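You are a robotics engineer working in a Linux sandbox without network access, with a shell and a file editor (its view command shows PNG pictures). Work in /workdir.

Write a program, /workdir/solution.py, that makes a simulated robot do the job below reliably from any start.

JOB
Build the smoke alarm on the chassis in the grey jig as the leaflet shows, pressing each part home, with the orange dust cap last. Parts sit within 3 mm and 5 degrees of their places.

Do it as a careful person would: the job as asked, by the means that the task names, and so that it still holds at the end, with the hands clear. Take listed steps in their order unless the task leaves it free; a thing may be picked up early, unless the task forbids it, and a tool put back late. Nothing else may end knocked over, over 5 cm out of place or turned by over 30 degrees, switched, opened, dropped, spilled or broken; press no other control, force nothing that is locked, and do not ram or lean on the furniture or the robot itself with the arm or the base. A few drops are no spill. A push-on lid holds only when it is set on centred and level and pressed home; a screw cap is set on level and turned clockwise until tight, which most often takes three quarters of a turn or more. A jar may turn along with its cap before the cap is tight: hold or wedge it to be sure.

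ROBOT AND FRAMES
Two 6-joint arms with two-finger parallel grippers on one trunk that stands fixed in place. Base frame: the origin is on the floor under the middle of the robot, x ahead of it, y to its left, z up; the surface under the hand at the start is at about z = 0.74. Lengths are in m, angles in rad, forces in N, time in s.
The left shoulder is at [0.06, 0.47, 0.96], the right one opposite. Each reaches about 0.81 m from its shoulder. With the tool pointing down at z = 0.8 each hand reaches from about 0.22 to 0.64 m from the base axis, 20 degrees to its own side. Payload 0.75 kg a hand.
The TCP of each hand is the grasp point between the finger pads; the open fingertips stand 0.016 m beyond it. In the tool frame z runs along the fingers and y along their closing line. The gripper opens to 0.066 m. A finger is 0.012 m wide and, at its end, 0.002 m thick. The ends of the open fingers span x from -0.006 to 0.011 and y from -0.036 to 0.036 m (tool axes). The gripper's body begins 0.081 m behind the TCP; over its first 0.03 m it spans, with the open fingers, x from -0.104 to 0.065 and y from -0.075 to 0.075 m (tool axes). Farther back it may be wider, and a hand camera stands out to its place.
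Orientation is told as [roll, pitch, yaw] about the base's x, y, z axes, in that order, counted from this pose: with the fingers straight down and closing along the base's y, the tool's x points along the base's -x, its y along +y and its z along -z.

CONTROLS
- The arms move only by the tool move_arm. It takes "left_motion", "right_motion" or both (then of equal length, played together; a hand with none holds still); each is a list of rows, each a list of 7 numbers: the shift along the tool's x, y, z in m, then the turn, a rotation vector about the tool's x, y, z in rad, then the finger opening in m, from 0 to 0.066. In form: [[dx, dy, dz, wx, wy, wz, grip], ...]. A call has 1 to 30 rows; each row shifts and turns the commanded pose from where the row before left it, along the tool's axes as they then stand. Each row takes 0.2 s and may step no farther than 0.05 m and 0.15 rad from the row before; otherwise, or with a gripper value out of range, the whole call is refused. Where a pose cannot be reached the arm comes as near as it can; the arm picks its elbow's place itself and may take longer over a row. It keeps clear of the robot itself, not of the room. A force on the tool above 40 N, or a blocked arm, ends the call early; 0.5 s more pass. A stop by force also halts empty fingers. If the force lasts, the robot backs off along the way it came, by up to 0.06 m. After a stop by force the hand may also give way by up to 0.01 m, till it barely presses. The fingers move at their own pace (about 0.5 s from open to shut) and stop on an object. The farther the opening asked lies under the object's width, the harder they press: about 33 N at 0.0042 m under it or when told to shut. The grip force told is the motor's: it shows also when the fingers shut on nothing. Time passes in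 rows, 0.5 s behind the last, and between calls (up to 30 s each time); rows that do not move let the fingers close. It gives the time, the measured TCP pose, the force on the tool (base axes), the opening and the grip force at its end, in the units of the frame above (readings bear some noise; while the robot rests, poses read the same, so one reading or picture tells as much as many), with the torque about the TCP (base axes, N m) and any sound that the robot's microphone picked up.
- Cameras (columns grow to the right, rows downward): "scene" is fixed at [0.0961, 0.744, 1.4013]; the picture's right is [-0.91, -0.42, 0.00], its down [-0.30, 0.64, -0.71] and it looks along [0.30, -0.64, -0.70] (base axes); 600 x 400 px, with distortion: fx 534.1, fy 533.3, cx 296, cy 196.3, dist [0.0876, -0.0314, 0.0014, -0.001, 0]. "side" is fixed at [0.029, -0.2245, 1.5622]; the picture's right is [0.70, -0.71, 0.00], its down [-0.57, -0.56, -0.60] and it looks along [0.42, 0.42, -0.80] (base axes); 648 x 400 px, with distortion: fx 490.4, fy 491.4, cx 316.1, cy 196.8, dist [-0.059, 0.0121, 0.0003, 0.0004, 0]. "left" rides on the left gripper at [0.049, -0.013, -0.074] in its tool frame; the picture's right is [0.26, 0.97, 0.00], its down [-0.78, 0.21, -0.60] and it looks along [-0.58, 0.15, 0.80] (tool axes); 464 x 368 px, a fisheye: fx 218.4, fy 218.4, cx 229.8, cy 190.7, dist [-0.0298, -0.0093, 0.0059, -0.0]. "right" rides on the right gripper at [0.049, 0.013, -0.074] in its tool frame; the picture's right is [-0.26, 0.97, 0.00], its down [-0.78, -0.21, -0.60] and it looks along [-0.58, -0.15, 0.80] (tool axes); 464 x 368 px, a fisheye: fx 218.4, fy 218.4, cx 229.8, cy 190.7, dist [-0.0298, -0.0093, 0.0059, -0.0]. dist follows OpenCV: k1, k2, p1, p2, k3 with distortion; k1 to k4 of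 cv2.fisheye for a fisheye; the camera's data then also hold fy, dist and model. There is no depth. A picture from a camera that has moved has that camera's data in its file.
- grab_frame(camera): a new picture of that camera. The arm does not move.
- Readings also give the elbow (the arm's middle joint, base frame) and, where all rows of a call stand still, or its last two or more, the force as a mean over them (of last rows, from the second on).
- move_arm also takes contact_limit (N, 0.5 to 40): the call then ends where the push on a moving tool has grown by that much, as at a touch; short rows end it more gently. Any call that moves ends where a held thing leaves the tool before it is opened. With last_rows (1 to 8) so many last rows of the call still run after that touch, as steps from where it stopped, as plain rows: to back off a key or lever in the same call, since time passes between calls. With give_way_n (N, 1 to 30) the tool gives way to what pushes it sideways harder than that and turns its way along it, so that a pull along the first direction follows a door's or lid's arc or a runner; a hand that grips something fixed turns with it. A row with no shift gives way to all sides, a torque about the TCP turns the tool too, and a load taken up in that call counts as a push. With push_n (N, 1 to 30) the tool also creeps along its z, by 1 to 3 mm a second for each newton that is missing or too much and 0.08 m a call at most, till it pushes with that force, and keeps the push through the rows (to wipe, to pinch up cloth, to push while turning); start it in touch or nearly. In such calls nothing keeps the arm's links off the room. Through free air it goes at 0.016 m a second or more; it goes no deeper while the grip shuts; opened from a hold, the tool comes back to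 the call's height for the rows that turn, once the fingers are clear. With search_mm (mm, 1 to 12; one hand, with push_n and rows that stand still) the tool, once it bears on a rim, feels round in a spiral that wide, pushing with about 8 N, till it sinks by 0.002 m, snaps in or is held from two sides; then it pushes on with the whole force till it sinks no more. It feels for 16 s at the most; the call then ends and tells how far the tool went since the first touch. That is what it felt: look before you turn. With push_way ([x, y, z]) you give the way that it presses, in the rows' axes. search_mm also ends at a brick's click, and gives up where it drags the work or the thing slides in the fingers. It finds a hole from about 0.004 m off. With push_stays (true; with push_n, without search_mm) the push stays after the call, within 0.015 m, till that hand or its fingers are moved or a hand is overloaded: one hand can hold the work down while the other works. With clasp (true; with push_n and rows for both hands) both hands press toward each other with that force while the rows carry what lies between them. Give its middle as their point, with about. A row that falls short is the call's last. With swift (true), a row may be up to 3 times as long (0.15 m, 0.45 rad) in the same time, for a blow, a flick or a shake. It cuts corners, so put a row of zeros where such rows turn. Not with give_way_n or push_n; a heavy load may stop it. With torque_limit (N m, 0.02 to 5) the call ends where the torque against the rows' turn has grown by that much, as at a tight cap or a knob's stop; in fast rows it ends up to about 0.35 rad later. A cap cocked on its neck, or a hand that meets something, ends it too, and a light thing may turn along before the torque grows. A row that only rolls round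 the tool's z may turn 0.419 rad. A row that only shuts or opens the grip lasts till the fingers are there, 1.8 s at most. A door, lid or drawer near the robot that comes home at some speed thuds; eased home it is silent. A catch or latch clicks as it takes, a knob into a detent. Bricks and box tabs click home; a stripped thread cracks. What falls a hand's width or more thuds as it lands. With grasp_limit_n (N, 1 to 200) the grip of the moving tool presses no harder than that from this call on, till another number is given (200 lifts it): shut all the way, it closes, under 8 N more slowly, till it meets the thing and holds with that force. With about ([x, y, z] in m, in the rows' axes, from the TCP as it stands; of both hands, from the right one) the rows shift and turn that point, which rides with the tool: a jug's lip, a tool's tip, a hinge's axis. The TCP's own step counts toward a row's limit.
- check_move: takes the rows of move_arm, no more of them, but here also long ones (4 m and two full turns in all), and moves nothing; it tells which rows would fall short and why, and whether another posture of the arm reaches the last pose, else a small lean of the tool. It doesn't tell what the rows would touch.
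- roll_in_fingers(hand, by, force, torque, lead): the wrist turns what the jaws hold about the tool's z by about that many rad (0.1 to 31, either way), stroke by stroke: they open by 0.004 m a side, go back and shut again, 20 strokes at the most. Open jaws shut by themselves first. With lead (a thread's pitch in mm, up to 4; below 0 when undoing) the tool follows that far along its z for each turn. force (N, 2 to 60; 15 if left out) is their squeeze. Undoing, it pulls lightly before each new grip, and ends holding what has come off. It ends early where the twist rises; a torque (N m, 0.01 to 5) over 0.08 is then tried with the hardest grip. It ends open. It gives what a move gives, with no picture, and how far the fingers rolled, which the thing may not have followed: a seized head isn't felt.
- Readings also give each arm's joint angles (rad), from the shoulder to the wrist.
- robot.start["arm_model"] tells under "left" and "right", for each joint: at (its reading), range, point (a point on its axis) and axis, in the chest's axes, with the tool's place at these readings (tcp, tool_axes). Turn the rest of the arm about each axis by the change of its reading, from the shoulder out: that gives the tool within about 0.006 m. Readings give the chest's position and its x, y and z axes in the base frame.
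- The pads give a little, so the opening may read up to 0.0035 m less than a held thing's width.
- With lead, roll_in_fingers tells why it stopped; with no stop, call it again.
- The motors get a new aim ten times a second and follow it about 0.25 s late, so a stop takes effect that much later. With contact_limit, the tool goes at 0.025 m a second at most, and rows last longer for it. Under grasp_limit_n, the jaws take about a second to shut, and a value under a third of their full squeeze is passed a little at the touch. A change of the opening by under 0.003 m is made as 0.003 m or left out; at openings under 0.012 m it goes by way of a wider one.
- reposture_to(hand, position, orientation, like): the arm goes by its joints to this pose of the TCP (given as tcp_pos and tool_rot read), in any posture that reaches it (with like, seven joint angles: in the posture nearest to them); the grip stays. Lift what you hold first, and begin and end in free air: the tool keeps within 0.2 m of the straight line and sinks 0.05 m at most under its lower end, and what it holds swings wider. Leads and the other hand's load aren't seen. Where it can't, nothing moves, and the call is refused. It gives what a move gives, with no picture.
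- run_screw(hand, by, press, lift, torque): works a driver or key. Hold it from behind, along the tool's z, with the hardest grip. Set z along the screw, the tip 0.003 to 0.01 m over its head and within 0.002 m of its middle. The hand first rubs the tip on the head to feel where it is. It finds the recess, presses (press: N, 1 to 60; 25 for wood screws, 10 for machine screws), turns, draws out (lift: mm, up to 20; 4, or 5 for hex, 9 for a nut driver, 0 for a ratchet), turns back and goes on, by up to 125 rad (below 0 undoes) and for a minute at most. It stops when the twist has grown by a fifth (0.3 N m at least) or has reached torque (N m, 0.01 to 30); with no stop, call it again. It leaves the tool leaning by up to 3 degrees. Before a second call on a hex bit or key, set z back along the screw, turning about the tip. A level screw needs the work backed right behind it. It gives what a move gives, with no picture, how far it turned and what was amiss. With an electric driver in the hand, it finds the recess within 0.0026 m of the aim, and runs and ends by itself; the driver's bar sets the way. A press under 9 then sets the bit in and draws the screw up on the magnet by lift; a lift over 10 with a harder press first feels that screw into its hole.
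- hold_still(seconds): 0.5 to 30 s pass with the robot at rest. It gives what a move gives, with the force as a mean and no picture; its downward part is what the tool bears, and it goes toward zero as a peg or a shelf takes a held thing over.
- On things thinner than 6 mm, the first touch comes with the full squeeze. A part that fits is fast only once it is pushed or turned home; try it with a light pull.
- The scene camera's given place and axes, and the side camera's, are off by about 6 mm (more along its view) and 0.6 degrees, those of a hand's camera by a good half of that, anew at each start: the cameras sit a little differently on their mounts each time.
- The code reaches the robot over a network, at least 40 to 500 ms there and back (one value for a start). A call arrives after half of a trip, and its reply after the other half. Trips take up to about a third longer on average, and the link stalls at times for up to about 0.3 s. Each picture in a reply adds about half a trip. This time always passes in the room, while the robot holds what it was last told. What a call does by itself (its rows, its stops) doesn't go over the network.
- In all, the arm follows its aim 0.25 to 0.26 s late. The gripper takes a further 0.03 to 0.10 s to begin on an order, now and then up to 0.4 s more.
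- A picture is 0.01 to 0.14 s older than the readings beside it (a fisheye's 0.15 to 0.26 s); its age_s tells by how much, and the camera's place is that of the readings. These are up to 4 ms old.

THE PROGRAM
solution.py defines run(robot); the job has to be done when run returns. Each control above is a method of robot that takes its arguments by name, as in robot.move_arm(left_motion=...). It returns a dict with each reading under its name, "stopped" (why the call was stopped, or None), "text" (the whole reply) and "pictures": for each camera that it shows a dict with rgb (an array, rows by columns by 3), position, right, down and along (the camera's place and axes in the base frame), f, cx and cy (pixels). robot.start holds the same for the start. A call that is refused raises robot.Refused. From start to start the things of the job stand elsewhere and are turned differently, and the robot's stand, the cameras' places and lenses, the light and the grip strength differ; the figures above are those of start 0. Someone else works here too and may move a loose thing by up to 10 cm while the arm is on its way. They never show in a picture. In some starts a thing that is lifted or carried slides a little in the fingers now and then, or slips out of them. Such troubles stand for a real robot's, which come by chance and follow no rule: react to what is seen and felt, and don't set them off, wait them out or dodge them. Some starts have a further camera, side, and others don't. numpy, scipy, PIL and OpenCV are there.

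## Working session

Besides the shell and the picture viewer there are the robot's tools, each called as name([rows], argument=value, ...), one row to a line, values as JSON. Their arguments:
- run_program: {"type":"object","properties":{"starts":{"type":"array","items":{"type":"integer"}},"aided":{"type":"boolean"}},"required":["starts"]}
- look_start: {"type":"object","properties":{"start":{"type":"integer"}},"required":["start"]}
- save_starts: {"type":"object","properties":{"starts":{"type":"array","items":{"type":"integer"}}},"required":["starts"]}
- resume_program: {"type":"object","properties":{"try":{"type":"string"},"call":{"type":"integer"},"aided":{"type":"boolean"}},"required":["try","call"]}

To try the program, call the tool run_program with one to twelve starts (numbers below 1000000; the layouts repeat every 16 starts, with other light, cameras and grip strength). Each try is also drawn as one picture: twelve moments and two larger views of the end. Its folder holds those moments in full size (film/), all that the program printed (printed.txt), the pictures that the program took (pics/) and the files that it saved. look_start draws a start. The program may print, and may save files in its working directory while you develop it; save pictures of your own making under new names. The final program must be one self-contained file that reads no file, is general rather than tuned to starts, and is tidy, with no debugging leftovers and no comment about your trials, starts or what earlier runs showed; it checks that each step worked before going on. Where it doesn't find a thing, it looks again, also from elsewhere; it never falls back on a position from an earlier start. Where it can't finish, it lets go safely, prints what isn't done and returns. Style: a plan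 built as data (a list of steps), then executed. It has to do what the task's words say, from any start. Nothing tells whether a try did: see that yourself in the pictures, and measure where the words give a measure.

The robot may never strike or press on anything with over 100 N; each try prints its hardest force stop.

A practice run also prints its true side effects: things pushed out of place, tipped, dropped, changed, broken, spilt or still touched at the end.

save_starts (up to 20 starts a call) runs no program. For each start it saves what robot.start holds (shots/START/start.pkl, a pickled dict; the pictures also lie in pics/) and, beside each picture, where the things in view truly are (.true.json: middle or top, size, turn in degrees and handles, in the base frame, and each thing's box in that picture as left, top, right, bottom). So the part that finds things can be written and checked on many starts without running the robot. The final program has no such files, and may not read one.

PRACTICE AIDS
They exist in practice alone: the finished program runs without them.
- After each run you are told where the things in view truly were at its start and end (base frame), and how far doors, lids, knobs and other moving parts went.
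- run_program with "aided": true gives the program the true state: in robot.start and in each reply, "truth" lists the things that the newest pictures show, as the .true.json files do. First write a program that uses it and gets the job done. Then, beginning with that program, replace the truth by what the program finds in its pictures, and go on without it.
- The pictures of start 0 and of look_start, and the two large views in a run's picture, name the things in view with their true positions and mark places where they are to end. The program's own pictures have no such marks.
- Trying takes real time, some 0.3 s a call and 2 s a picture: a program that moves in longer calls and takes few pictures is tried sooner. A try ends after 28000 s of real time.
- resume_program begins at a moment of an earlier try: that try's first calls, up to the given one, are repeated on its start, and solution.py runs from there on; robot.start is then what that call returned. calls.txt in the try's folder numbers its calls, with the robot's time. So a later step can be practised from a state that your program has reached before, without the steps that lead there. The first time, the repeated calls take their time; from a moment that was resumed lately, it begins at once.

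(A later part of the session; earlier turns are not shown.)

View /workdir/runs/031_start62/film.png

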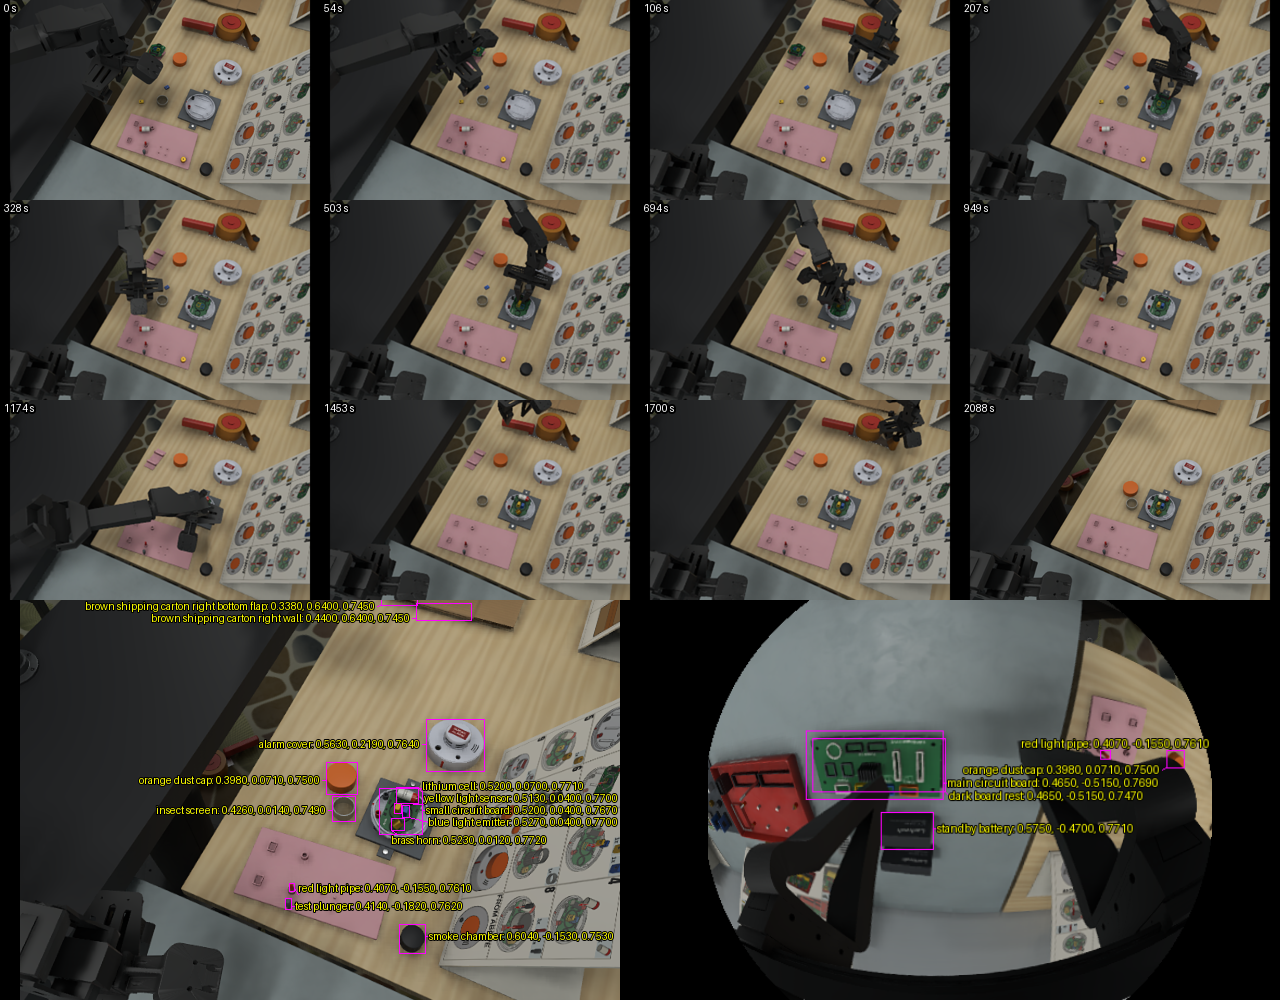

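```bash
cd /workdir && wc -l src/*.py && cat src/j_fitter.py
```

```text
   152 src/a_geometry.py
   463 src/b_vision.py
   186 src/c_models.py
   231 src/d_world.py
   288 src/e_hand.py
   169 src/f_planner.py
   118 src/g_survey.py
    94 src/h_bench.py
   208 src/i_scout.py
   479 src/j_fitter.py
  2388 total
from i_scout import *  # dev

# ---------------------------------------------------------------- the plan


@dataclass
class Step:
    """One part to fit, with its lengths in mm and its forces in N.

    The seat is in the carrier's frame. The part meets its socket `travel` above the seat and is above
    all that it goes over from `clear` on. It is pushed in while it is held, with one force after another,
    and has `room` to feel round for the socket. If that does not bring it home, it is pressed at `top`,
    by fingertips `straddle` apart.
    """
    kind: Kind
    carrier: Kind
    seat: tuple
    travel: float
    clear: float
    pushes: tuple
    room: float = 3
    top: tuple = ()
    straddle: float = 0
    snaps: bool = True
    lying: bool = False

    def __post_init__(self):
        self.seat = frame(rx(-np.pi / 2 * self.lying), np.array(self.seat) * MM)
        self.travel, self.clear, self.straddle = self.travel * MM, self.clear * MM, self.straddle * MM
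        self.top = np.array(self.top) * MM
        self.lean = (23 if self.pushes is FIRM else 45) * DEG


LIGHT, FIRM = (8,), (13, 20, 27)
PLAN = [
    Step(BOARD, CHASSIS, (0, 0, 20.5), travel=6, clear=9, pushes=(), top=(0, 0, 5.5)),
    Step(SENSOR, BOARD, (0, -6.8, 1.6), travel=4, clear=4, pushes=FIRM, top=(0, 0, 16)),
    Step(EMITTER, BOARD, (0, 6.8, 1.6), travel=4, clear=14, pushes=FIRM, top=(0, 0, 16)),
    Step(CELL, BOARD, (-30.5, 0, 10.7), travel=9, clear=12, pushes=FIRM, top=(0, -8, 0), lying=True),
    Step(HORN, BOARD, (30.6, 0, 1.6), travel=4, clear=4, pushes=FIRM, top=(0, 0, 14)),
    Step(CHAMBER, BOARD, (0, 0, 1.6), travel=3, clear=17, pushes=FIRM, room=2, top=(0, 0, 25.7)),
    Step(SCREEN, CHAMBER, (0, 0, 2.2), travel=23, clear=24, pushes=LIGHT, top=(0, 0, 19), straddle=34.5, snaps=False),
    Step(PIPE, CHASSIS, (19.55, -33.85, 16.8), travel=12.4, clear=13, pushes=LIGHT, snaps=False),
    Step(PLUNGER, CHASSIS, (-19.55, -33.85, 16.8), travel=12.4, clear=13, pushes=LIGHT, snaps=False),
    Step(COVER, CHASSIS, (0, 0, 17.4), travel=6.5, clear=33, pushes=LIGHT, room=0, top=(0, 0, 49)),
    Step(CAP, COVER, (0, 0, 30), travel=19, clear=19, pushes=LIGHT, top=(0, 0, 20.8)),
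]

# ---------------------------------------------------------------- taking parts and fitting them

SLIDE = spread([MM, 0.15 * MM, MM], [1, 4, 1])
AIMS = np.array([(0, 0), (0, 0), (1.2, 0), (-1.2, 0), (0, 1), (0, -1), (2.2, 0), (-2.2, 0)]) * MM


class Fitter(Scout):
    def __init__(self, robot):
        super().__init__(robot, [step.kind for step in PLAN])
        self.start_afresh()

    def start_afresh(self):
        self.shunned, self.presses, self.misses, self.pressed_fully = [], 0, 0, False
        for hand in self.hands:
            hand.snapped = hand.popped = False

    def seat(self, step):
        return self.things[step.carrier].pose @ step.seat

    def offset(self, step):
        """The part's shift from its seat in the base's axes, and the angle between them."""
        pose, seat = self.things[step.kind].world_pose(), self.seat(step)
        angle = norm(logm(step.kind.alike(pose)[:, :3, :3] @ seat[:3, :3].T)).min()
        return pose[:3, 3] - seat[:3, 3], angle_between(pose[:3, 2], seat[:3, 2]) if step.kind.round else angle

    def height(self, step):
        return self.offset(step)[0][2]

    def sits(self, step, high, aside=2.8 * MM):
        """Whether the part is in its socket, at most that high over its seat."""
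        shift, angle = self.offset(step)
        level = angle * min(step.kind.radius, 0.04) < high or step.kind.slender and angle < 20 * DEG
        return norm(shift[:2]) < aside and -max(step.travel, 6 * MM) < shift[2] < high and level

    def heard_snap(self):
        return any(hand.snapped for hand in self.hands)

    def heard_pop(self):
        return any(hand.popped for hand in self.hands)

    # Taking and setting down

    def pick(self, part, transfer):
        hand, pinch = transfer.hand, transfer.pinch

        def aim(height=0.0):
            return raised(part.pose @ transfer.grasp, height)

        def watch():
            if not hand.look().observe(part, self.near(part.middle), least=0.3):
                raise Setback(f"the {part.name} is not where it was")

        hand.grip = pinch.opening
        self.shunned.append(aim())
        top = part.top - aim()[2, 3]
        self.travel(hand, aim(top + 0.025))
        watch()
        hand.go(aim(top + 0.008), stride=0.006, still=2)
        watch()
        hand.lower(lambda: aim(0.005), 1.5 * MM, radius=0.015)
        hand.look().observe(part, self.near(part.middle))
        hand.lower(aim, 0.8 * MM, radius=0.015)
        hand.set_grip(0, grasp_limit_n=pinch.squeeze)
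        trace("gripped", hand.gap / MM, "hand in part", (inv(part.pose) @ hand.pose())[:3, 3] / MM, (aim()[:3, 3] - hand.pose()[:3, 3]) / MM, "lean", lean_of(hand.pose()) / DEG)  # dev
        hand.pinch = pinch
        if not hand.grips():
            raise Setback(f"the fingers missed the {part.name}")
        hand.take(part)
        hand.look().observe(part, self.near(hand.pose()[:3, 3]))
        if hand.snapped:
            return self.release(hand)
        hand.go(raised(hand.pose(), 0.03), stride=0.01)
        try:
            self.gauge(hand, hand.in_camera(SLIDE, MM))
        except Setback:
            hand.check_grip()
            self.gauge_again(hand)

    def gauge(self, hand, leeway):
        """Measures how the part lies in the fingers."""
        part, view = hand.held, hand.look()
        hand.check_grip()
        for slide in leeway, hand.in_camera(12 * SLIDE, 4 * MM):
            fit = view.match(part, self.near(hand.pose()[:3, 3]), slide)
            if fit.edges >= (0.45 if view.shift(part, fit) < 2 else 0.6) and fit.colour > 0.3:
                self.belief.widen(part, slide)
                view.accept(part, fit)
                trace("in hand", apply(hand.in_hand(), hand.pinch.point) / MM, hand.in_hand()[:3, 2], hand.gap / MM); trace_truth(self, part)  # dev
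                return
        raise Setback(f"the {part.name} has turned in the fingers")

    def has_slid(self, hand, view):
        """Whether the picture suggests that the part has moved in the fingers."""
        part = hand.held
        hand.check_grip()
        fit = view.match(part, self.near(hand.pose()[:3, 3]), hand.in_camera(SLIDE, 2 * MM))
        trace("SLID?", view.shift(part, fit), fit.edges)  # dev
        return view.shift(part, fit) > 2.5 or fit.edges < 0.4

    def gauge_again(self, hand):
        """Measures the part in the fingers over a plain patch of the table."""
        spots = self.free_spots(0.03)
        poses = frame(hand.pose()[:3, :3], spots + 0.045 * UP)
        sight = hand.pose()[:3, 3] - hand.camera()[:3, 3]
        poses[:, :2, 3] += sight[:2] / sight[2] * 0.053
        cost = posture_cost(hand, poses, self.relief(), OPEN) + 10 * norm(spots - hand.pose()[:3, 3])
        if np.isfinite(cost).any():
            self.travel(hand, poses[cost.argmin()])
        self.gauge(hand, hand.in_camera(2 * SLIDE, 3 * MM))

    def release(self, hand):
        """Opens as widely as there is room for, and lifts the fingers clear of the part."""
        part, relief, opening = hand.held, self.relief(), hand.pinch.opening
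        while opening > hand.pinch.width + RELEASE and relief.clearance(hand.pose(), finger_cloud(opening), 3) < 0:
            opening -= 2 * MM
        hand.relax()
        hand.let_go(spread(MM, 2))
        hand.set_grip(opening)
        hand.go(raised(hand.pose(), max(part.top - hand.pose()[2, 3], 0) + 0.02), stride=0.008, free=False)

    def put_down(self, hand, stops):
        """Sets the held part down at the easiest of the stops or, if it can reach none, on any free patch."""
        kind, relief, opening = hand.held.kind, self.relief(), hand.pinch.width + RELEASE
        turns = [rz(yaw * DEG) @ R @ hand.in_hand()[:3, :3] for R in (hand.pose()[:3, :3], DOWN) for yaw in range(0, 360, 60)]
        anyhow = [frame(R, (*(spot - R @ kind.middle)[:2], TABLE - (kind.points @ R[2]).min()))
                  for spot in self.free_spots(kind.radius + 0.018) for R in turns]
        for poses in [pose for stop in stops for pose in kind.alike(stop)], anyhow:
            poses = hand.pose_for(np.reshape(poses, (-1, 4, 4)))
            gap = np.maximum(TABLE + MM - lowest(poses, finger_cloud(opening)), 0)
            poses[:, 2, 3] += gap
            cost = posture_cost(hand, poses, relief, opening) + (gap / (1.5 * MM)) ** 2
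            if (cost < 50).any():
                pose, target = poses[cost.argmin()], poses[cost.argmin()] @ hand.in_hand()
                trace("put down", kind.name, pose[:3, 3] / MM, gap[cost.argmin()] / MM, cost.min())  # dev
                break
        else:
            raise Setback(f"there is no place for the {kind.name}")
        self.travel(hand, raised(pose, 0.02))
        with contextlib.suppress(Setback):
            if self.has_slid(hand, hand.look()):
                self.gauge(hand, hand.in_camera(2 * SLIDE, 3 * MM))
        hand.go(raised(hand.pose_for(target), 0.007), stride=0.006, still=2)
        hand.lower(lambda: raised(hand.pose_for(target), -3 * MM), 3 * MM, 3 * MM, hand.in_hand()[:3, 3])
        self.release(hand)

    def free_spots(self, radius, without=None):
        """Places on the table near the chassis with nothing within the radius."""
        bare = cv2.erode(self.open_table.astype(np.uint8), disc(radius / PITCH / 2 + 2)) > 0
        spots = GRID[::6, ::6][bare[::6, ::6]]
        spots = spots[(np.abs(spots - (0.42, self.base.middle[1], TABLE)) < (0.16, 0.24, 1)).all(1)]
        spots = spots[spots[:, 0] > self.table_edge() + 0.045]
        return spots[self.relief(without).height(spots, int(radius / MM)) < TABLE + MM]

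    def stops(self, part, downs):
        """Poses on free patches of the table where the part could be taken anew."""
        kind, spots = part.kind, self.free_spots(part.kind.radius + 0.018, part)
        chosen = list(spots[np.argsort(norm(spots - (0.33, 0, TABLE)))[:1]])
        while 0 < len(chosen) < min(9, len(spots)):
            chosen.append(spots[norm(spots[:, None] - chosen).min(1).argmax()])
        return [kind.resting(np.array(down), yaw, spot) for spot in chosen for down in set(map(tuple, downs))
                for yaw in ([0] if kind.round and down[2] else np.arange(0, 360, 22.5) * DEG)]

    def fetch(self, step):
        """Picks the part up, and sets it down again at a stop if it cannot go in as it is held."""
        part = self.things[step.kind]
        down = part.nearest_rest()[0]
        stops = self.stops(part, [down, part.kind.rests[0], ON_BACK if down is ON_HEAD else STANDING])
        transfer = plan_transfer(self.hands, part, self.seat(step), step.lean, stops, self.relief(part), self.shunned)
        if transfer is None:
            raise Setback(f"no hand can take the {part.name}")
        self.pick(part, transfer)
        if part.holder and transfer.stop is not None:
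            self.put_down(transfer.hand, [transfer.stop])
            self.shunned.pop()

    # Fitting

    def insert(self, hand, step):
        """Lowers the held part into its socket and lets go; if it stays on the rim, lifts it for another try."""
        seats = step.kind.alike(self.seat(step))
        cost = fitting_cost(hand, hand.pose_for(seats), self.relief(), hand.pinch, step.lean)
        trace("fitting cost", cost.min(), "lean", lean_of(hand.pose_for(seats[cost.argmin()])) / DEG)  # dev
        if not cost.min() < 100:
            raise Setback(f"the {step.kind.name} cannot go in as it is held")
        spin = inv(self.seat(step)) @ seats[cost.argmin()]
        sight = hand.pose_for(seats[cost.argmin()]) @ inv(hand.fingers.pose)
        aside = rz(np.arctan2(sight[1, 2], sight[0, 2])) @ np.r_[AIMS[self.misses % len(AIMS)], 0]

        def aim(height):
            return shifted(hand.pose_for(self.seat(step) @ spin), aside + height * UP)

        def watch():
            self.observe_alarm(view := hand.look(), self.base.middle)
            hand.check_grip()
            trace("OFFSET", self.offset(step)[0] / MM, self.offset(step)[1] / DEG, hand.snapped); trace_truth(self, hand.held)  # dev
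            return view

        self.travel(hand, aim(step.clear + 0.024))
        if self.has_slid(hand, watch()):
            self.gauge_again(hand)
            self.travel(hand, aim(step.clear + 0.024))
            watch()
        hand.go(aim(step.clear + 0.01), stride=0.006, still=2)
        watch()
        trace("DESCEND", aside / MM)  # dev
        foot = hand.in_hand()[:3, 3]
        hand.lower(lambda: aim(-4 * MM), 0.5 * MM, step.travel + 5 * MM, foot, 0 if step.kind.round else step.kind.radius, watch)
        hand.relax()
        watch()
        if hand.snapped or self.push_in(hand, step):
            self.presses, self.pressed_fully = 0, False
            self.release(hand)
            if step.pushes is FIRM:
                self.things[step.kind].put(raised(self.seat(step) @ spin, MM), spread(MM, 2))
            return
        self.misses += 1
        hand.go(raised(hand.pose(), step.clear + 0.015 - self.height(step)), stride=0.006, free=False)
        if self.misses % 2:
            self.gauge_again(hand)

    def push_in(self, hand, step):
        """Presses the held part, and feels round for the socket if it stands high; tells whether it may be let go.

        The harder pushes may shift the part in the fingers, so its depth is judged before them.
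        """
        depth = ((2.1 if step.pushes is FIRM else 3) + 0.25 * min(self.misses, 6)) * MM

        def is_within(high):
            shift = self.offset(step)[0]
            return hand.snapped or shift[2] < high and norm(shift[:2]) < 4.5 * MM

        def push(move, *arguments):
            move(*arguments)
            self.observe_alarm(hand.look(), self.base.middle)
            hand.check_grip()
            trace("DEPTH", self.offset(step)[0] / MM, hand.snapped); trace_truth(self, hand.held)  # dev
            if hand.popped:
                raise Setback("a part has come loose")

        if step.pushes and is_within(step.travel + 4 * MM):
            push(hand.press, step.pushes[0], hand.in_hand()[:3, 3])
            if step.room and not is_within(depth) and is_within(step.travel + 4 * MM):
                push(hand.seek, 1.25 * step.pushes[0], step.room)
        nearly, inside = is_within(depth + 0.6 * MM), is_within(depth)
        for force, warranted in zip(step.pushes[1:], (nearly, inside)):
            if warranted and not hand.snapped:
                push(hand.press, force, hand.in_hand()[:3, 3])
        return inside or hand.snapped

    def press_home(self, step):
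        """Presses on the part with the fingertips, harder and harder until it snaps or they slip."""
        part = self.things[step.kind]
        spin, lean = np.meshgrid(np.arange(0, 360, 15) * DEG, np.arange(-30, 31, 5) * DEG)
        poses = frame(rz(spin) @ ry(lean) @ DOWN, apply(part.pose, step.top) + 2 * MM * UP).reshape(-1, 4, 4)
        relief = self.relief(part)
        cost = np.array([posture_cost(hand, poses, relief, step.straddle) + 3 * (lean.ravel() / 0.3) ** 2
                         + 0.2 * norm(hand.solve(poses)[0] - hand.joints) for hand in self.hands])
        index, best = np.unravel_index(cost.argmin(), cost.shape)
        hand, R = self.hands[index], poses[best, :3, :3]
        corner = np.array([-4 * MM * np.clip(R[2, 0] / 0.1, -1, 1), 0, 0])

        def aim(height):
            top = step.kind.alike(part.pose) @ np.r_[step.top, 1]
            return frame(R, top[top[:, 2].argmax(), :3] + height * UP - R @ corner)

        hand.grip = step.straddle
        self.presses += 1
        self.travel(hand, aim(0.022))
        self.observe_alarm(hand.look(), self.base.middle)
        hand.go(aim(0.008), stride=0.006, still=2)
        self.observe_alarm(hand.look(), self.base.middle)
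        hand.lower(lambda: aim(-5 * MM), 0.8 * MM, 6 * MM, corner)
        touch = hand.pose()[:3, 3]
        trace("tip at", (touch - aim(0)[:3, 3]) / MM, "lean", lean_of(hand.pose()) / DEG)  # dev
        for force in (13, 20, 26, 31) if step.snaps else (10,):
            if not hand.snapped and norm((hand.pose()[:3, 3] - touch)[:2]) < 0.2 * step.kind.radius + MM:
                hand.press(force, corner)
                self.pressed_fully |= force > 30
                trace("tip at", (hand.pose()[:3, 3] - aim(0)[:3, 3]) / MM, hand.snapped)  # dev
        hand.relax()
        hand.go(raised(hand.pose(), 0.03), stride=0.01, free=False)

    def stands_deep(self, step):
        """Whether a slender part stands on the bottom of its socket rather than on the rim, by views from the side."""
        part, lines, votes = self.things[step.kind], [-UP], 0
        pose, middle = part.pose, apply(self.seat(step), step.kind.middle)
        while abs(votes) < 2 and len(lines) < 4:
            view = self.look_at(middle, 0.05, unlike=lines)
            lines.append(view.sight(middle))
            self.observe_alarm(view, middle)
            proofs = []
            for height in 0, step.travel:
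                part.tie(self.base, raised(self.seat(step), height), spread([0.4 * MM, 0.4 * MM, 0.8 * MM], 1.5))
                proofs.append(view.match(part, self.near(self.base.middle, 0.03)).proof)
            votes += 1 if proofs[0] > max(proofs[1], 0.3) else -1
            trace("DEEP?", proofs, np.arccos(-lines[-1][2]) / DEG); trace_truth(self, part)  # dev
        part.put(pose, spread(2 * MM, 4))
        return votes > 0

    def seen_in_socket(self, step):
        """Whether two views show the part about where it was left, which is in its socket."""
        part, lines = self.things[step.kind], []
        part.put(part.pose, spread(2 * MM, 3))
        for distance in 0.05, 0.035:
            view = self.look_at(part.middle, distance + 0.8 * part.kind.radius, unlike=lines)
            lines.append(view.sight(part.middle))
            self.observe_alarm(view, part.middle)
            if not view.observe(part, self.near(part.middle)):
                return False
        trace("SEEN", self.offset(step)[0] / MM, self.offset(step)[1] / DEG); trace_truth(self, part)  # dev
        return self.sits(step, 4 * MM)

    def settle(self, step):
        """Notes the part as fitted; from now on it goes with its carrier."""
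        part = self.things[step.kind]
        part.fitted = True
        part.tie(self.things[step.carrier], self.seat(step), spread([0.6 * MM, 0.6 * MM, 0.2 * MM], [0.2, 0.2, 1.5]))
        trace("DONE", step.kind.name, self.heard_snap()); trace_truth(self, part)  # dev

    def recover(self):
        """Gets the hands clear, and sets down what one of them still holds."""
        for hand in self.hands:
            if hand in self.parked:
                continue
            hand.set_grip(hand.grip)
            if hand.held and not hand.grips():
                part = hand.held
                hand.let_go(spread(8 * MM, 20))
                part.pose = part.kind.resting(part.kind.rests[0], 0, part.middle, self.support(part.kind, part.middle))
            if hand.held and hand.snapped:
                self.release(hand)
            if not hand.held and hand.grip == 0 and hand.gap > 2 * MM:
                hand.set_grip(hand.gap + RELEASE)
            hand.go(raised(hand.pose(), max(TABLE + 0.07 - hand.pose()[2, 3], 0.01)), stride=0.01, free=False)
            if hand.held:
                self.put_down(hand, self.stops(hand.held, hand.held.kind.rests[:2]))

    def advance(self, step):
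        """Makes the one move that the part's state calls for, or notes that it is home."""
        part = self.things[step.kind]
        if part.pose is None or norm(self.offset(step)[0]) > 0.02:
            for hand in self.hands:
                hand.snapped = False
        if part.holder:
            return self.insert(part.holder, step)
        at_socket = part.pose is not None and self.sits(step, 8 * MM, 5 * MM)
        if self.heard_snap() or at_socket and step.kind.slender and self.stands_deep(step):
            return self.settle(step)
        if not (at_socket and step.snaps and self.seen_in_socket(step)):
            self.find(part)
        deep = self.sits(step, 2.8 * MM)
        if deep and (not step.snaps or self.pressed_fully and self.presses > 1):
            self.settle(step)
        elif self.sits(step, 7 * MM) and step.top.size and self.presses < 2 + deep:
            self.press_home(step)
        else:
            self.fetch(step)

    def refit(self):
        """After a pop, presses the parts that lie open once more, the last first, until one of them snaps."""
        if any(hand.held for hand in self.hands):
            self.recover()
        try:
            for step in reversed(PLAN):
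                part = self.things[step.kind]
                if step.snaps and part.fitted and self.relief(part).height(part.middle, 4) < part.top:
                    self.start_afresh()
                    part.fitted = self.seen_in_socket(step)
                    if part.fitted:
                        self.press_home(step)
                        self.settle(step)
                    if self.heard_snap():
                        break
        finally:
            self.start_afresh()

    def fit(self, step):
        """Works on the step until its part is home, or until a pop calls for a look at the earlier ones."""
        part = self.things[step.kind]
        self.start_afresh()
        self.persist(lambda: self.advance(step), lambda: part.fitted or self.heard_pop() and not self.heard_snap(), 24)
        if self.heard_pop():
            self.persist(self.refit, lambda: not self.heard_pop(), 3)

    def work_through(self, plan):
        """Takes the steps in their order, and again those whose parts have come out."""
        for _ in range(len(plan) + 6):
            due = [step for step in plan if not self.things[step.kind].fitted]
            if not due:
                return
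            self.fit(due[0])
        raise Setback("parts kept coming loose")

    def persist(self, move, done, tries):
        """Repeats a move until it has done its work, recovering from each setback."""
        reason = "it took too many moves"
        for _ in range(tries):
            try:
                move()
            except (Setback, np.linalg.LinAlgError, cv2.error) as setback:
                reason = setback
                trace("SETBACK", setback, "" if isinstance(setback, Setback) else traceback.format_exc())  # dev
                with contextlib.suppress(Setback):
                    self.recover()
            if done():
                return
        raise Setback(reason)

    def withdraw(self):
        """Leaves the hands empty and clear."""
        with contextlib.suppress(Setback):
            if any(hand.held for hand in self.hands):
                self.recover()
        for hand in self.hands:
            with contextlib.suppress(Setback):
                if hand.held:
                    self.release(hand)
                self.park(hand)


def run(robot):
    robot = Spy(robot)  # dev
    fitter = Fitter(robot)
    try:
        fitter.persist(fitter.survey, lambda: fitter.open_table is not None, 3)
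        fitter.fit = dev_fit(fitter); PLAN[:] = dev_plan(fitter, PLAN)  # dev
        fitter.work_through(PLAN)
    except Setback as reason:
        print(f"Stopped, because {reason}. Not fitted:", ", ".join(p.name for p in fitter.parts if not p.fitted))
    fitter.withdraw()
    trace_end()  # dev
```

```bash
cd /workdir && cat src/i_scout.py
```

```text
from h_bench import *  # dev

# ---------------------------------------------------------------- finding things

SWEEP = [(0.32, 0.36), (0.56, 0.36), (0.56, 0.12), (0.32, 0.12), (0.32, -0.34), (0.56, -0.34), (0.56, -0.11), (0.32, -0.11)]


class Scout(Bench):
    def sweep(self, points, distance):
        """Pictures from above the points, each taken by the hand of its side."""
        views = []
        for x, y in points:
            with contextlib.suppress(Setback):
                views.append(self.look_at(np.array([x, y, TABLE]), distance, [self.hands[int(y < 0)]]))
        if not views:
            raise Setback("the hands could not look about")
        return views

    def survey(self):
        """Measures the fingers and the arms' errors, and finds everything on the table."""
        for hand in self.hands:
            self.park(hand)
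            hand.find_fingers(hand.look())
            for opening in (0.04, 0.02, OPEN):
                hand.set_grip(opening)
                hand.look().observe(hand.fingers, least=0.3)
        views = self.sweep(SWEEP, 0.2)
        chart = Chart(views)
        self.ground = unknown_heights(chart.bare)
        self.explained = chart.bare
        if not any(self.find_chassis(place) for _, place in chart.candidates(CHASSIS, self.ground[::2, ::2] < TABLE + 0.1, 3)):
            raise Setback("the chassis was not found")
        for hand in sorted(self.hands, key=lambda hand: hand in self.parked):
            self.calibrate(hand)
        trace_survey(self, views)  # dev
        self.take_stock(Chart(views))

    def find_chassis(self, place):
        self.base.pose = None
        view = self.look_at(place, 0.16)
        fit = view.recognise(self.base, place, [], 0.05)
        if fit.score > 0.55:
            view.adopt(self.base, fit)
            self.base.rest_on([TABLE], np.inf)
            self.explain([self.base])
        return fit.score > 0.55

    def calibrate(self, hand):
        """Views of the chassis from several sides tell how far the arm is from its readings."""
        lines, good = [], 0
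        for distance in (0.15, 0.11, 0.08, 0.11, 0.13, 0.09):
            view = self.look_at(self.base.middle, distance, [hand], lines)
            lines.append(view.sight(self.base.middle))
            good += view.observe(self.base, least=0.55)
            if good == 4:
                return
        raise Setback(f"the {hand.side} hand's camera did not make out the chassis")

    def table_edge(self):
        ahead = np.abs(GRID[0, :, 1] - self.base.middle[1]) < 0.3
        return np.median(GRID[(self.open_table & (GRID[..., 0] > 0.17)).argmax(0)[ahead], 0, 0])

    def odds(self):
        """Where a part may lie: on the table about the chassis, and not on what stands tall."""
        far = np.maximum(norm(GRID - self.base.middle) - 0.35, 0)
        on_table = GRID[..., 0] > self.table_edge() + 0.008
        return np.exp(-(far / 0.15) ** 2) * (self.ground[::2, ::2] < TABLE + 0.065) * on_table

    def support(self, kind, place):
        """The height of what a part of that kind would lie on."""
        under = [thing for thing in self.standing() if thing.fitted or thing not in self.parts]
        offsets = np.random.default_rng(0).normal(0, 0.45 * kind.radius, (200, 2))
        return np.percentile(Relief(bare_table(), under).height(place[:2] + offsets, 0), 60)

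    def take_stock(self, chart):
        """Gives each thing the place on the chart that fits it best, the large ones first."""
        self.open_table = self.explained = chart.bare
        self.table_top = chart.seen & (GRID[..., 0] > self.table_edge() + 0.02)
        self.explain([self.base])
        odds = self.odds()
        for fixture in self.fixtures:
            score, pose = chart.fixture(fixture.kind, odds * ~footprints(self.standing(), 0))
            trace("fixture", fixture.name, score, pose[:2, 3] / MM, np.arctan2(pose[1, 0], pose[0, 0]) / DEG)  # dev
            if score > (0.35 if fixture.kind is HOLDER else 0.48):
                fixture.put(pose, spread(2 * MM, 1))
        for least in (0.22, 0.06):
            unplaced = sorted((part for part in self.parts if part.pose is None), key=lambda part: -part.kind.radius)
            for _, group in itertools.groupby(unplaced, lambda part: part.kind.small or part):
                self.place(list(group), chart, odds, least)
        self.explain(self.standing())

    def beside(self, place):
        """The things near a place, but for a part that is only supposed to lie there."""
        return [thing for thing in self.near(place)
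                if thing.identified or thing not in self.parts or norm(thing.middle - place) > 0.012]

    def sightings(self, part, chart, odds, count, least):
        """The likely places of a part on the chart, each with a score, the view that shows it and the fit."""
        for score, place in chart.candidates(part.kind, odds, count):
            for view in chart.views_of(place)[:2]:
                fit = view.recognise(part, place, self.beside(place), 0.012, self.support(part.kind, place))
                if score * fit.proof > least:
                    yield score * fit.proof, place, view, fit

    def place(self, parts, chart, odds, least):
        """Shares out the likely places among parts of one size so that they match best together."""
        odds = odds * ~footprints([thing for thing in self.standing() if thing not in self.fixtures], 0.004)
        choices = [[(0, None, None, None), *self.sightings(part, chart, odds, 6 if part.kind.slender else 3, least)]
                   for part in parts]

        def worth(choice):
            pairs = itertools.combinations([place for score, place, _, _ in choice if score], 2)
            return all(norm(a - b) > 0.016 for a, b in pairs) * sum(sighting[0] for sighting in choice)

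        for part, (score, _, view, fit) in zip(parts, max(itertools.product(*choices), key=worth)):
            if score:
                view.adopt(part, fit)
                part.rest_on([self.support(part.kind, part.middle)], np.inf)
                trace("stock", part.name, score, part.middle / MM)  # dev

    def examine(self, part, place):
        """Takes the part's pose about a place, from two sides; tells whether it is there."""
        kind, distance = part.kind, 0.035 + 0.8 * part.kind.radius
        view = self.look_at(place, distance + 0.015)
        others = self.beside(place)
        self.observe_alarm(view, place)
        support = self.support(kind, place)
        fit = view.recognise(part, place, others, 0.025, support)
        if part.identified and part.pose is not None:
            followed = view.match(part, others)
            fit = followed if followed.proof > fit.proof - 0.05 else fit
        if fit.proof < 0.25 or fit.outline < 0.5:
            return False
        place = apply(view.camera @ fit.pose, kind.middle)
        for rival in self.parts:
            if not (part.identified or rival.identified or rival is part) and abs(np.log(rival.kind.radius / kind.radius)) < 0.16:
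                rival_fit = view.recognise(rival, place, others, 0.003, support)
                if rival_fit.proof > max(fit.proof + 0.02, 0.48 if kind.small else 0.62) and rival_fit.outline > 0.6:
                    part.pose = None if rival.pose is None else kind.resting(kind.rests[0], 0, rival.middle)
                    view.adopt(rival, rival_fit)
                    trace("RIVAL", part.name, fit.proof, rival.name, rival_fit.proof)  # dev
                    return False
        view.adopt(part, fit)
        second = self.look_at(part.middle, distance, [view.hand], [view.sight(part.middle)])
        self.observe_alarm(second, part.middle)
        if not second.observe(part, others) or self.floats(part):
            return False
        if kind.ends_alike:
            self.tell_ends(part, [view, second], others)
        holder = self.things[HOLDER]
        beside = holder.pose is None or Relief(bare_table(), [holder]).height(part.middle, 12) > TABLE
        if kind.slender:
            part.rest_on([], 25)
        if support < TABLE + 0.016:
            part.rest_on([TABLE, TABLE + 6 * MM][:1 + beside])
        part.identified = True
        self.explain([part], 0.024)
        if part.bottom < TABLE + 2.5 * MM:
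            self.open_table = self.open_table | footprints([part], 0.014)
        trace_truth(self, part)  # dev
        return True

    def floats(self, part):
        under = Relief(bare_table(), [thing for thing in self.standing() if thing is not part]).height(part.middle, 12)
        return part.bottom > under + 0.018

    def tell_ends(self, part, views, others):
        """Makes sure which end of a part is which, with more views if it lies so that they look alike."""
        lying, votes = abs(part.pose[2, 2]) < 0.5, np.zeros(2)
        for count in range(4):
            if count == len(views):
                if votes[1] > 6 or not lying:
                    break
                views.append(self.look_at(part.middle, 0.04, unlike=[view.sight(part.middle) for view in views]))
            fit = views[count].match(part, others)
            if fit.score > 0.4:
                votes += views[count].matcher(part, fit.pose, others, 12).compare(fit.pose, part.kind.upended(fit.pose))
        trace("ENDS", part.name, lying, votes, len(views))  # dev
        if votes[0] < (0 if lying else -0.25 * votes[1] - 1):
            part.put(part.kind.upended(part.pose), spread(2 * MM, 3))

    def observe_alarm(self, view, place):
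        """Refines the poses of the chassis and of the large parts on it, if the picture is of that place."""
        if norm(place - self.base.middle) < 0.07:
            covered = self.things[COVER].fitted
            for thing in (self.base, self.things[COVER if covered else BOARD]):
                if thing is self.base or thing.fitted:
                    view.observe(thing, self.near(self.base.middle, 0.03), least=0.4)

    def find(self, part):
        """Looks for the part where it was, then round that place, then all over the table."""
        last = self.base.middle if part.pose is None else part.middle
        if any(part.pose is not None and self.examine(part, part.middle) for _ in range(2)):
            return
        part.pose = None
        around = last[:2] + 0.06 * np.array([(-1, 0), (0.5, 0.87), (0.5, -0.87)])
        for points, distance, reach in (around, 0.16, 0.11), (SWEEP, 0.2, 1), (np.add(SWEEP, (0.04, -0.06)), 0.15, 1):
            chart = Chart(self.sweep(points, distance))
            others = [thing for thing in self.standing() if thing not in self.fixtures]
            odds = self.odds() * (1 - 0.4 * footprints(others, 0.004))
            odds *= np.exp(-(np.maximum(norm(GRID - last) - reach, 0) / 0.05) ** 2)
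            ranked = sorted(self.sightings(part, chart, odds, 6, 0.08), key=lambda sighting: -sighting[0])
            trace("search", part.name, [(s[0], s[1] / MM) for s in ranked])  # dev
            for place in list(dict.fromkeys(tuple(place) for _, place, _, _ in ranked))[:3]:
                if self.examine(part, np.array(place)):
                    return
                part.pose = None
        raise Setback(f"the {part.name} was not found")
```

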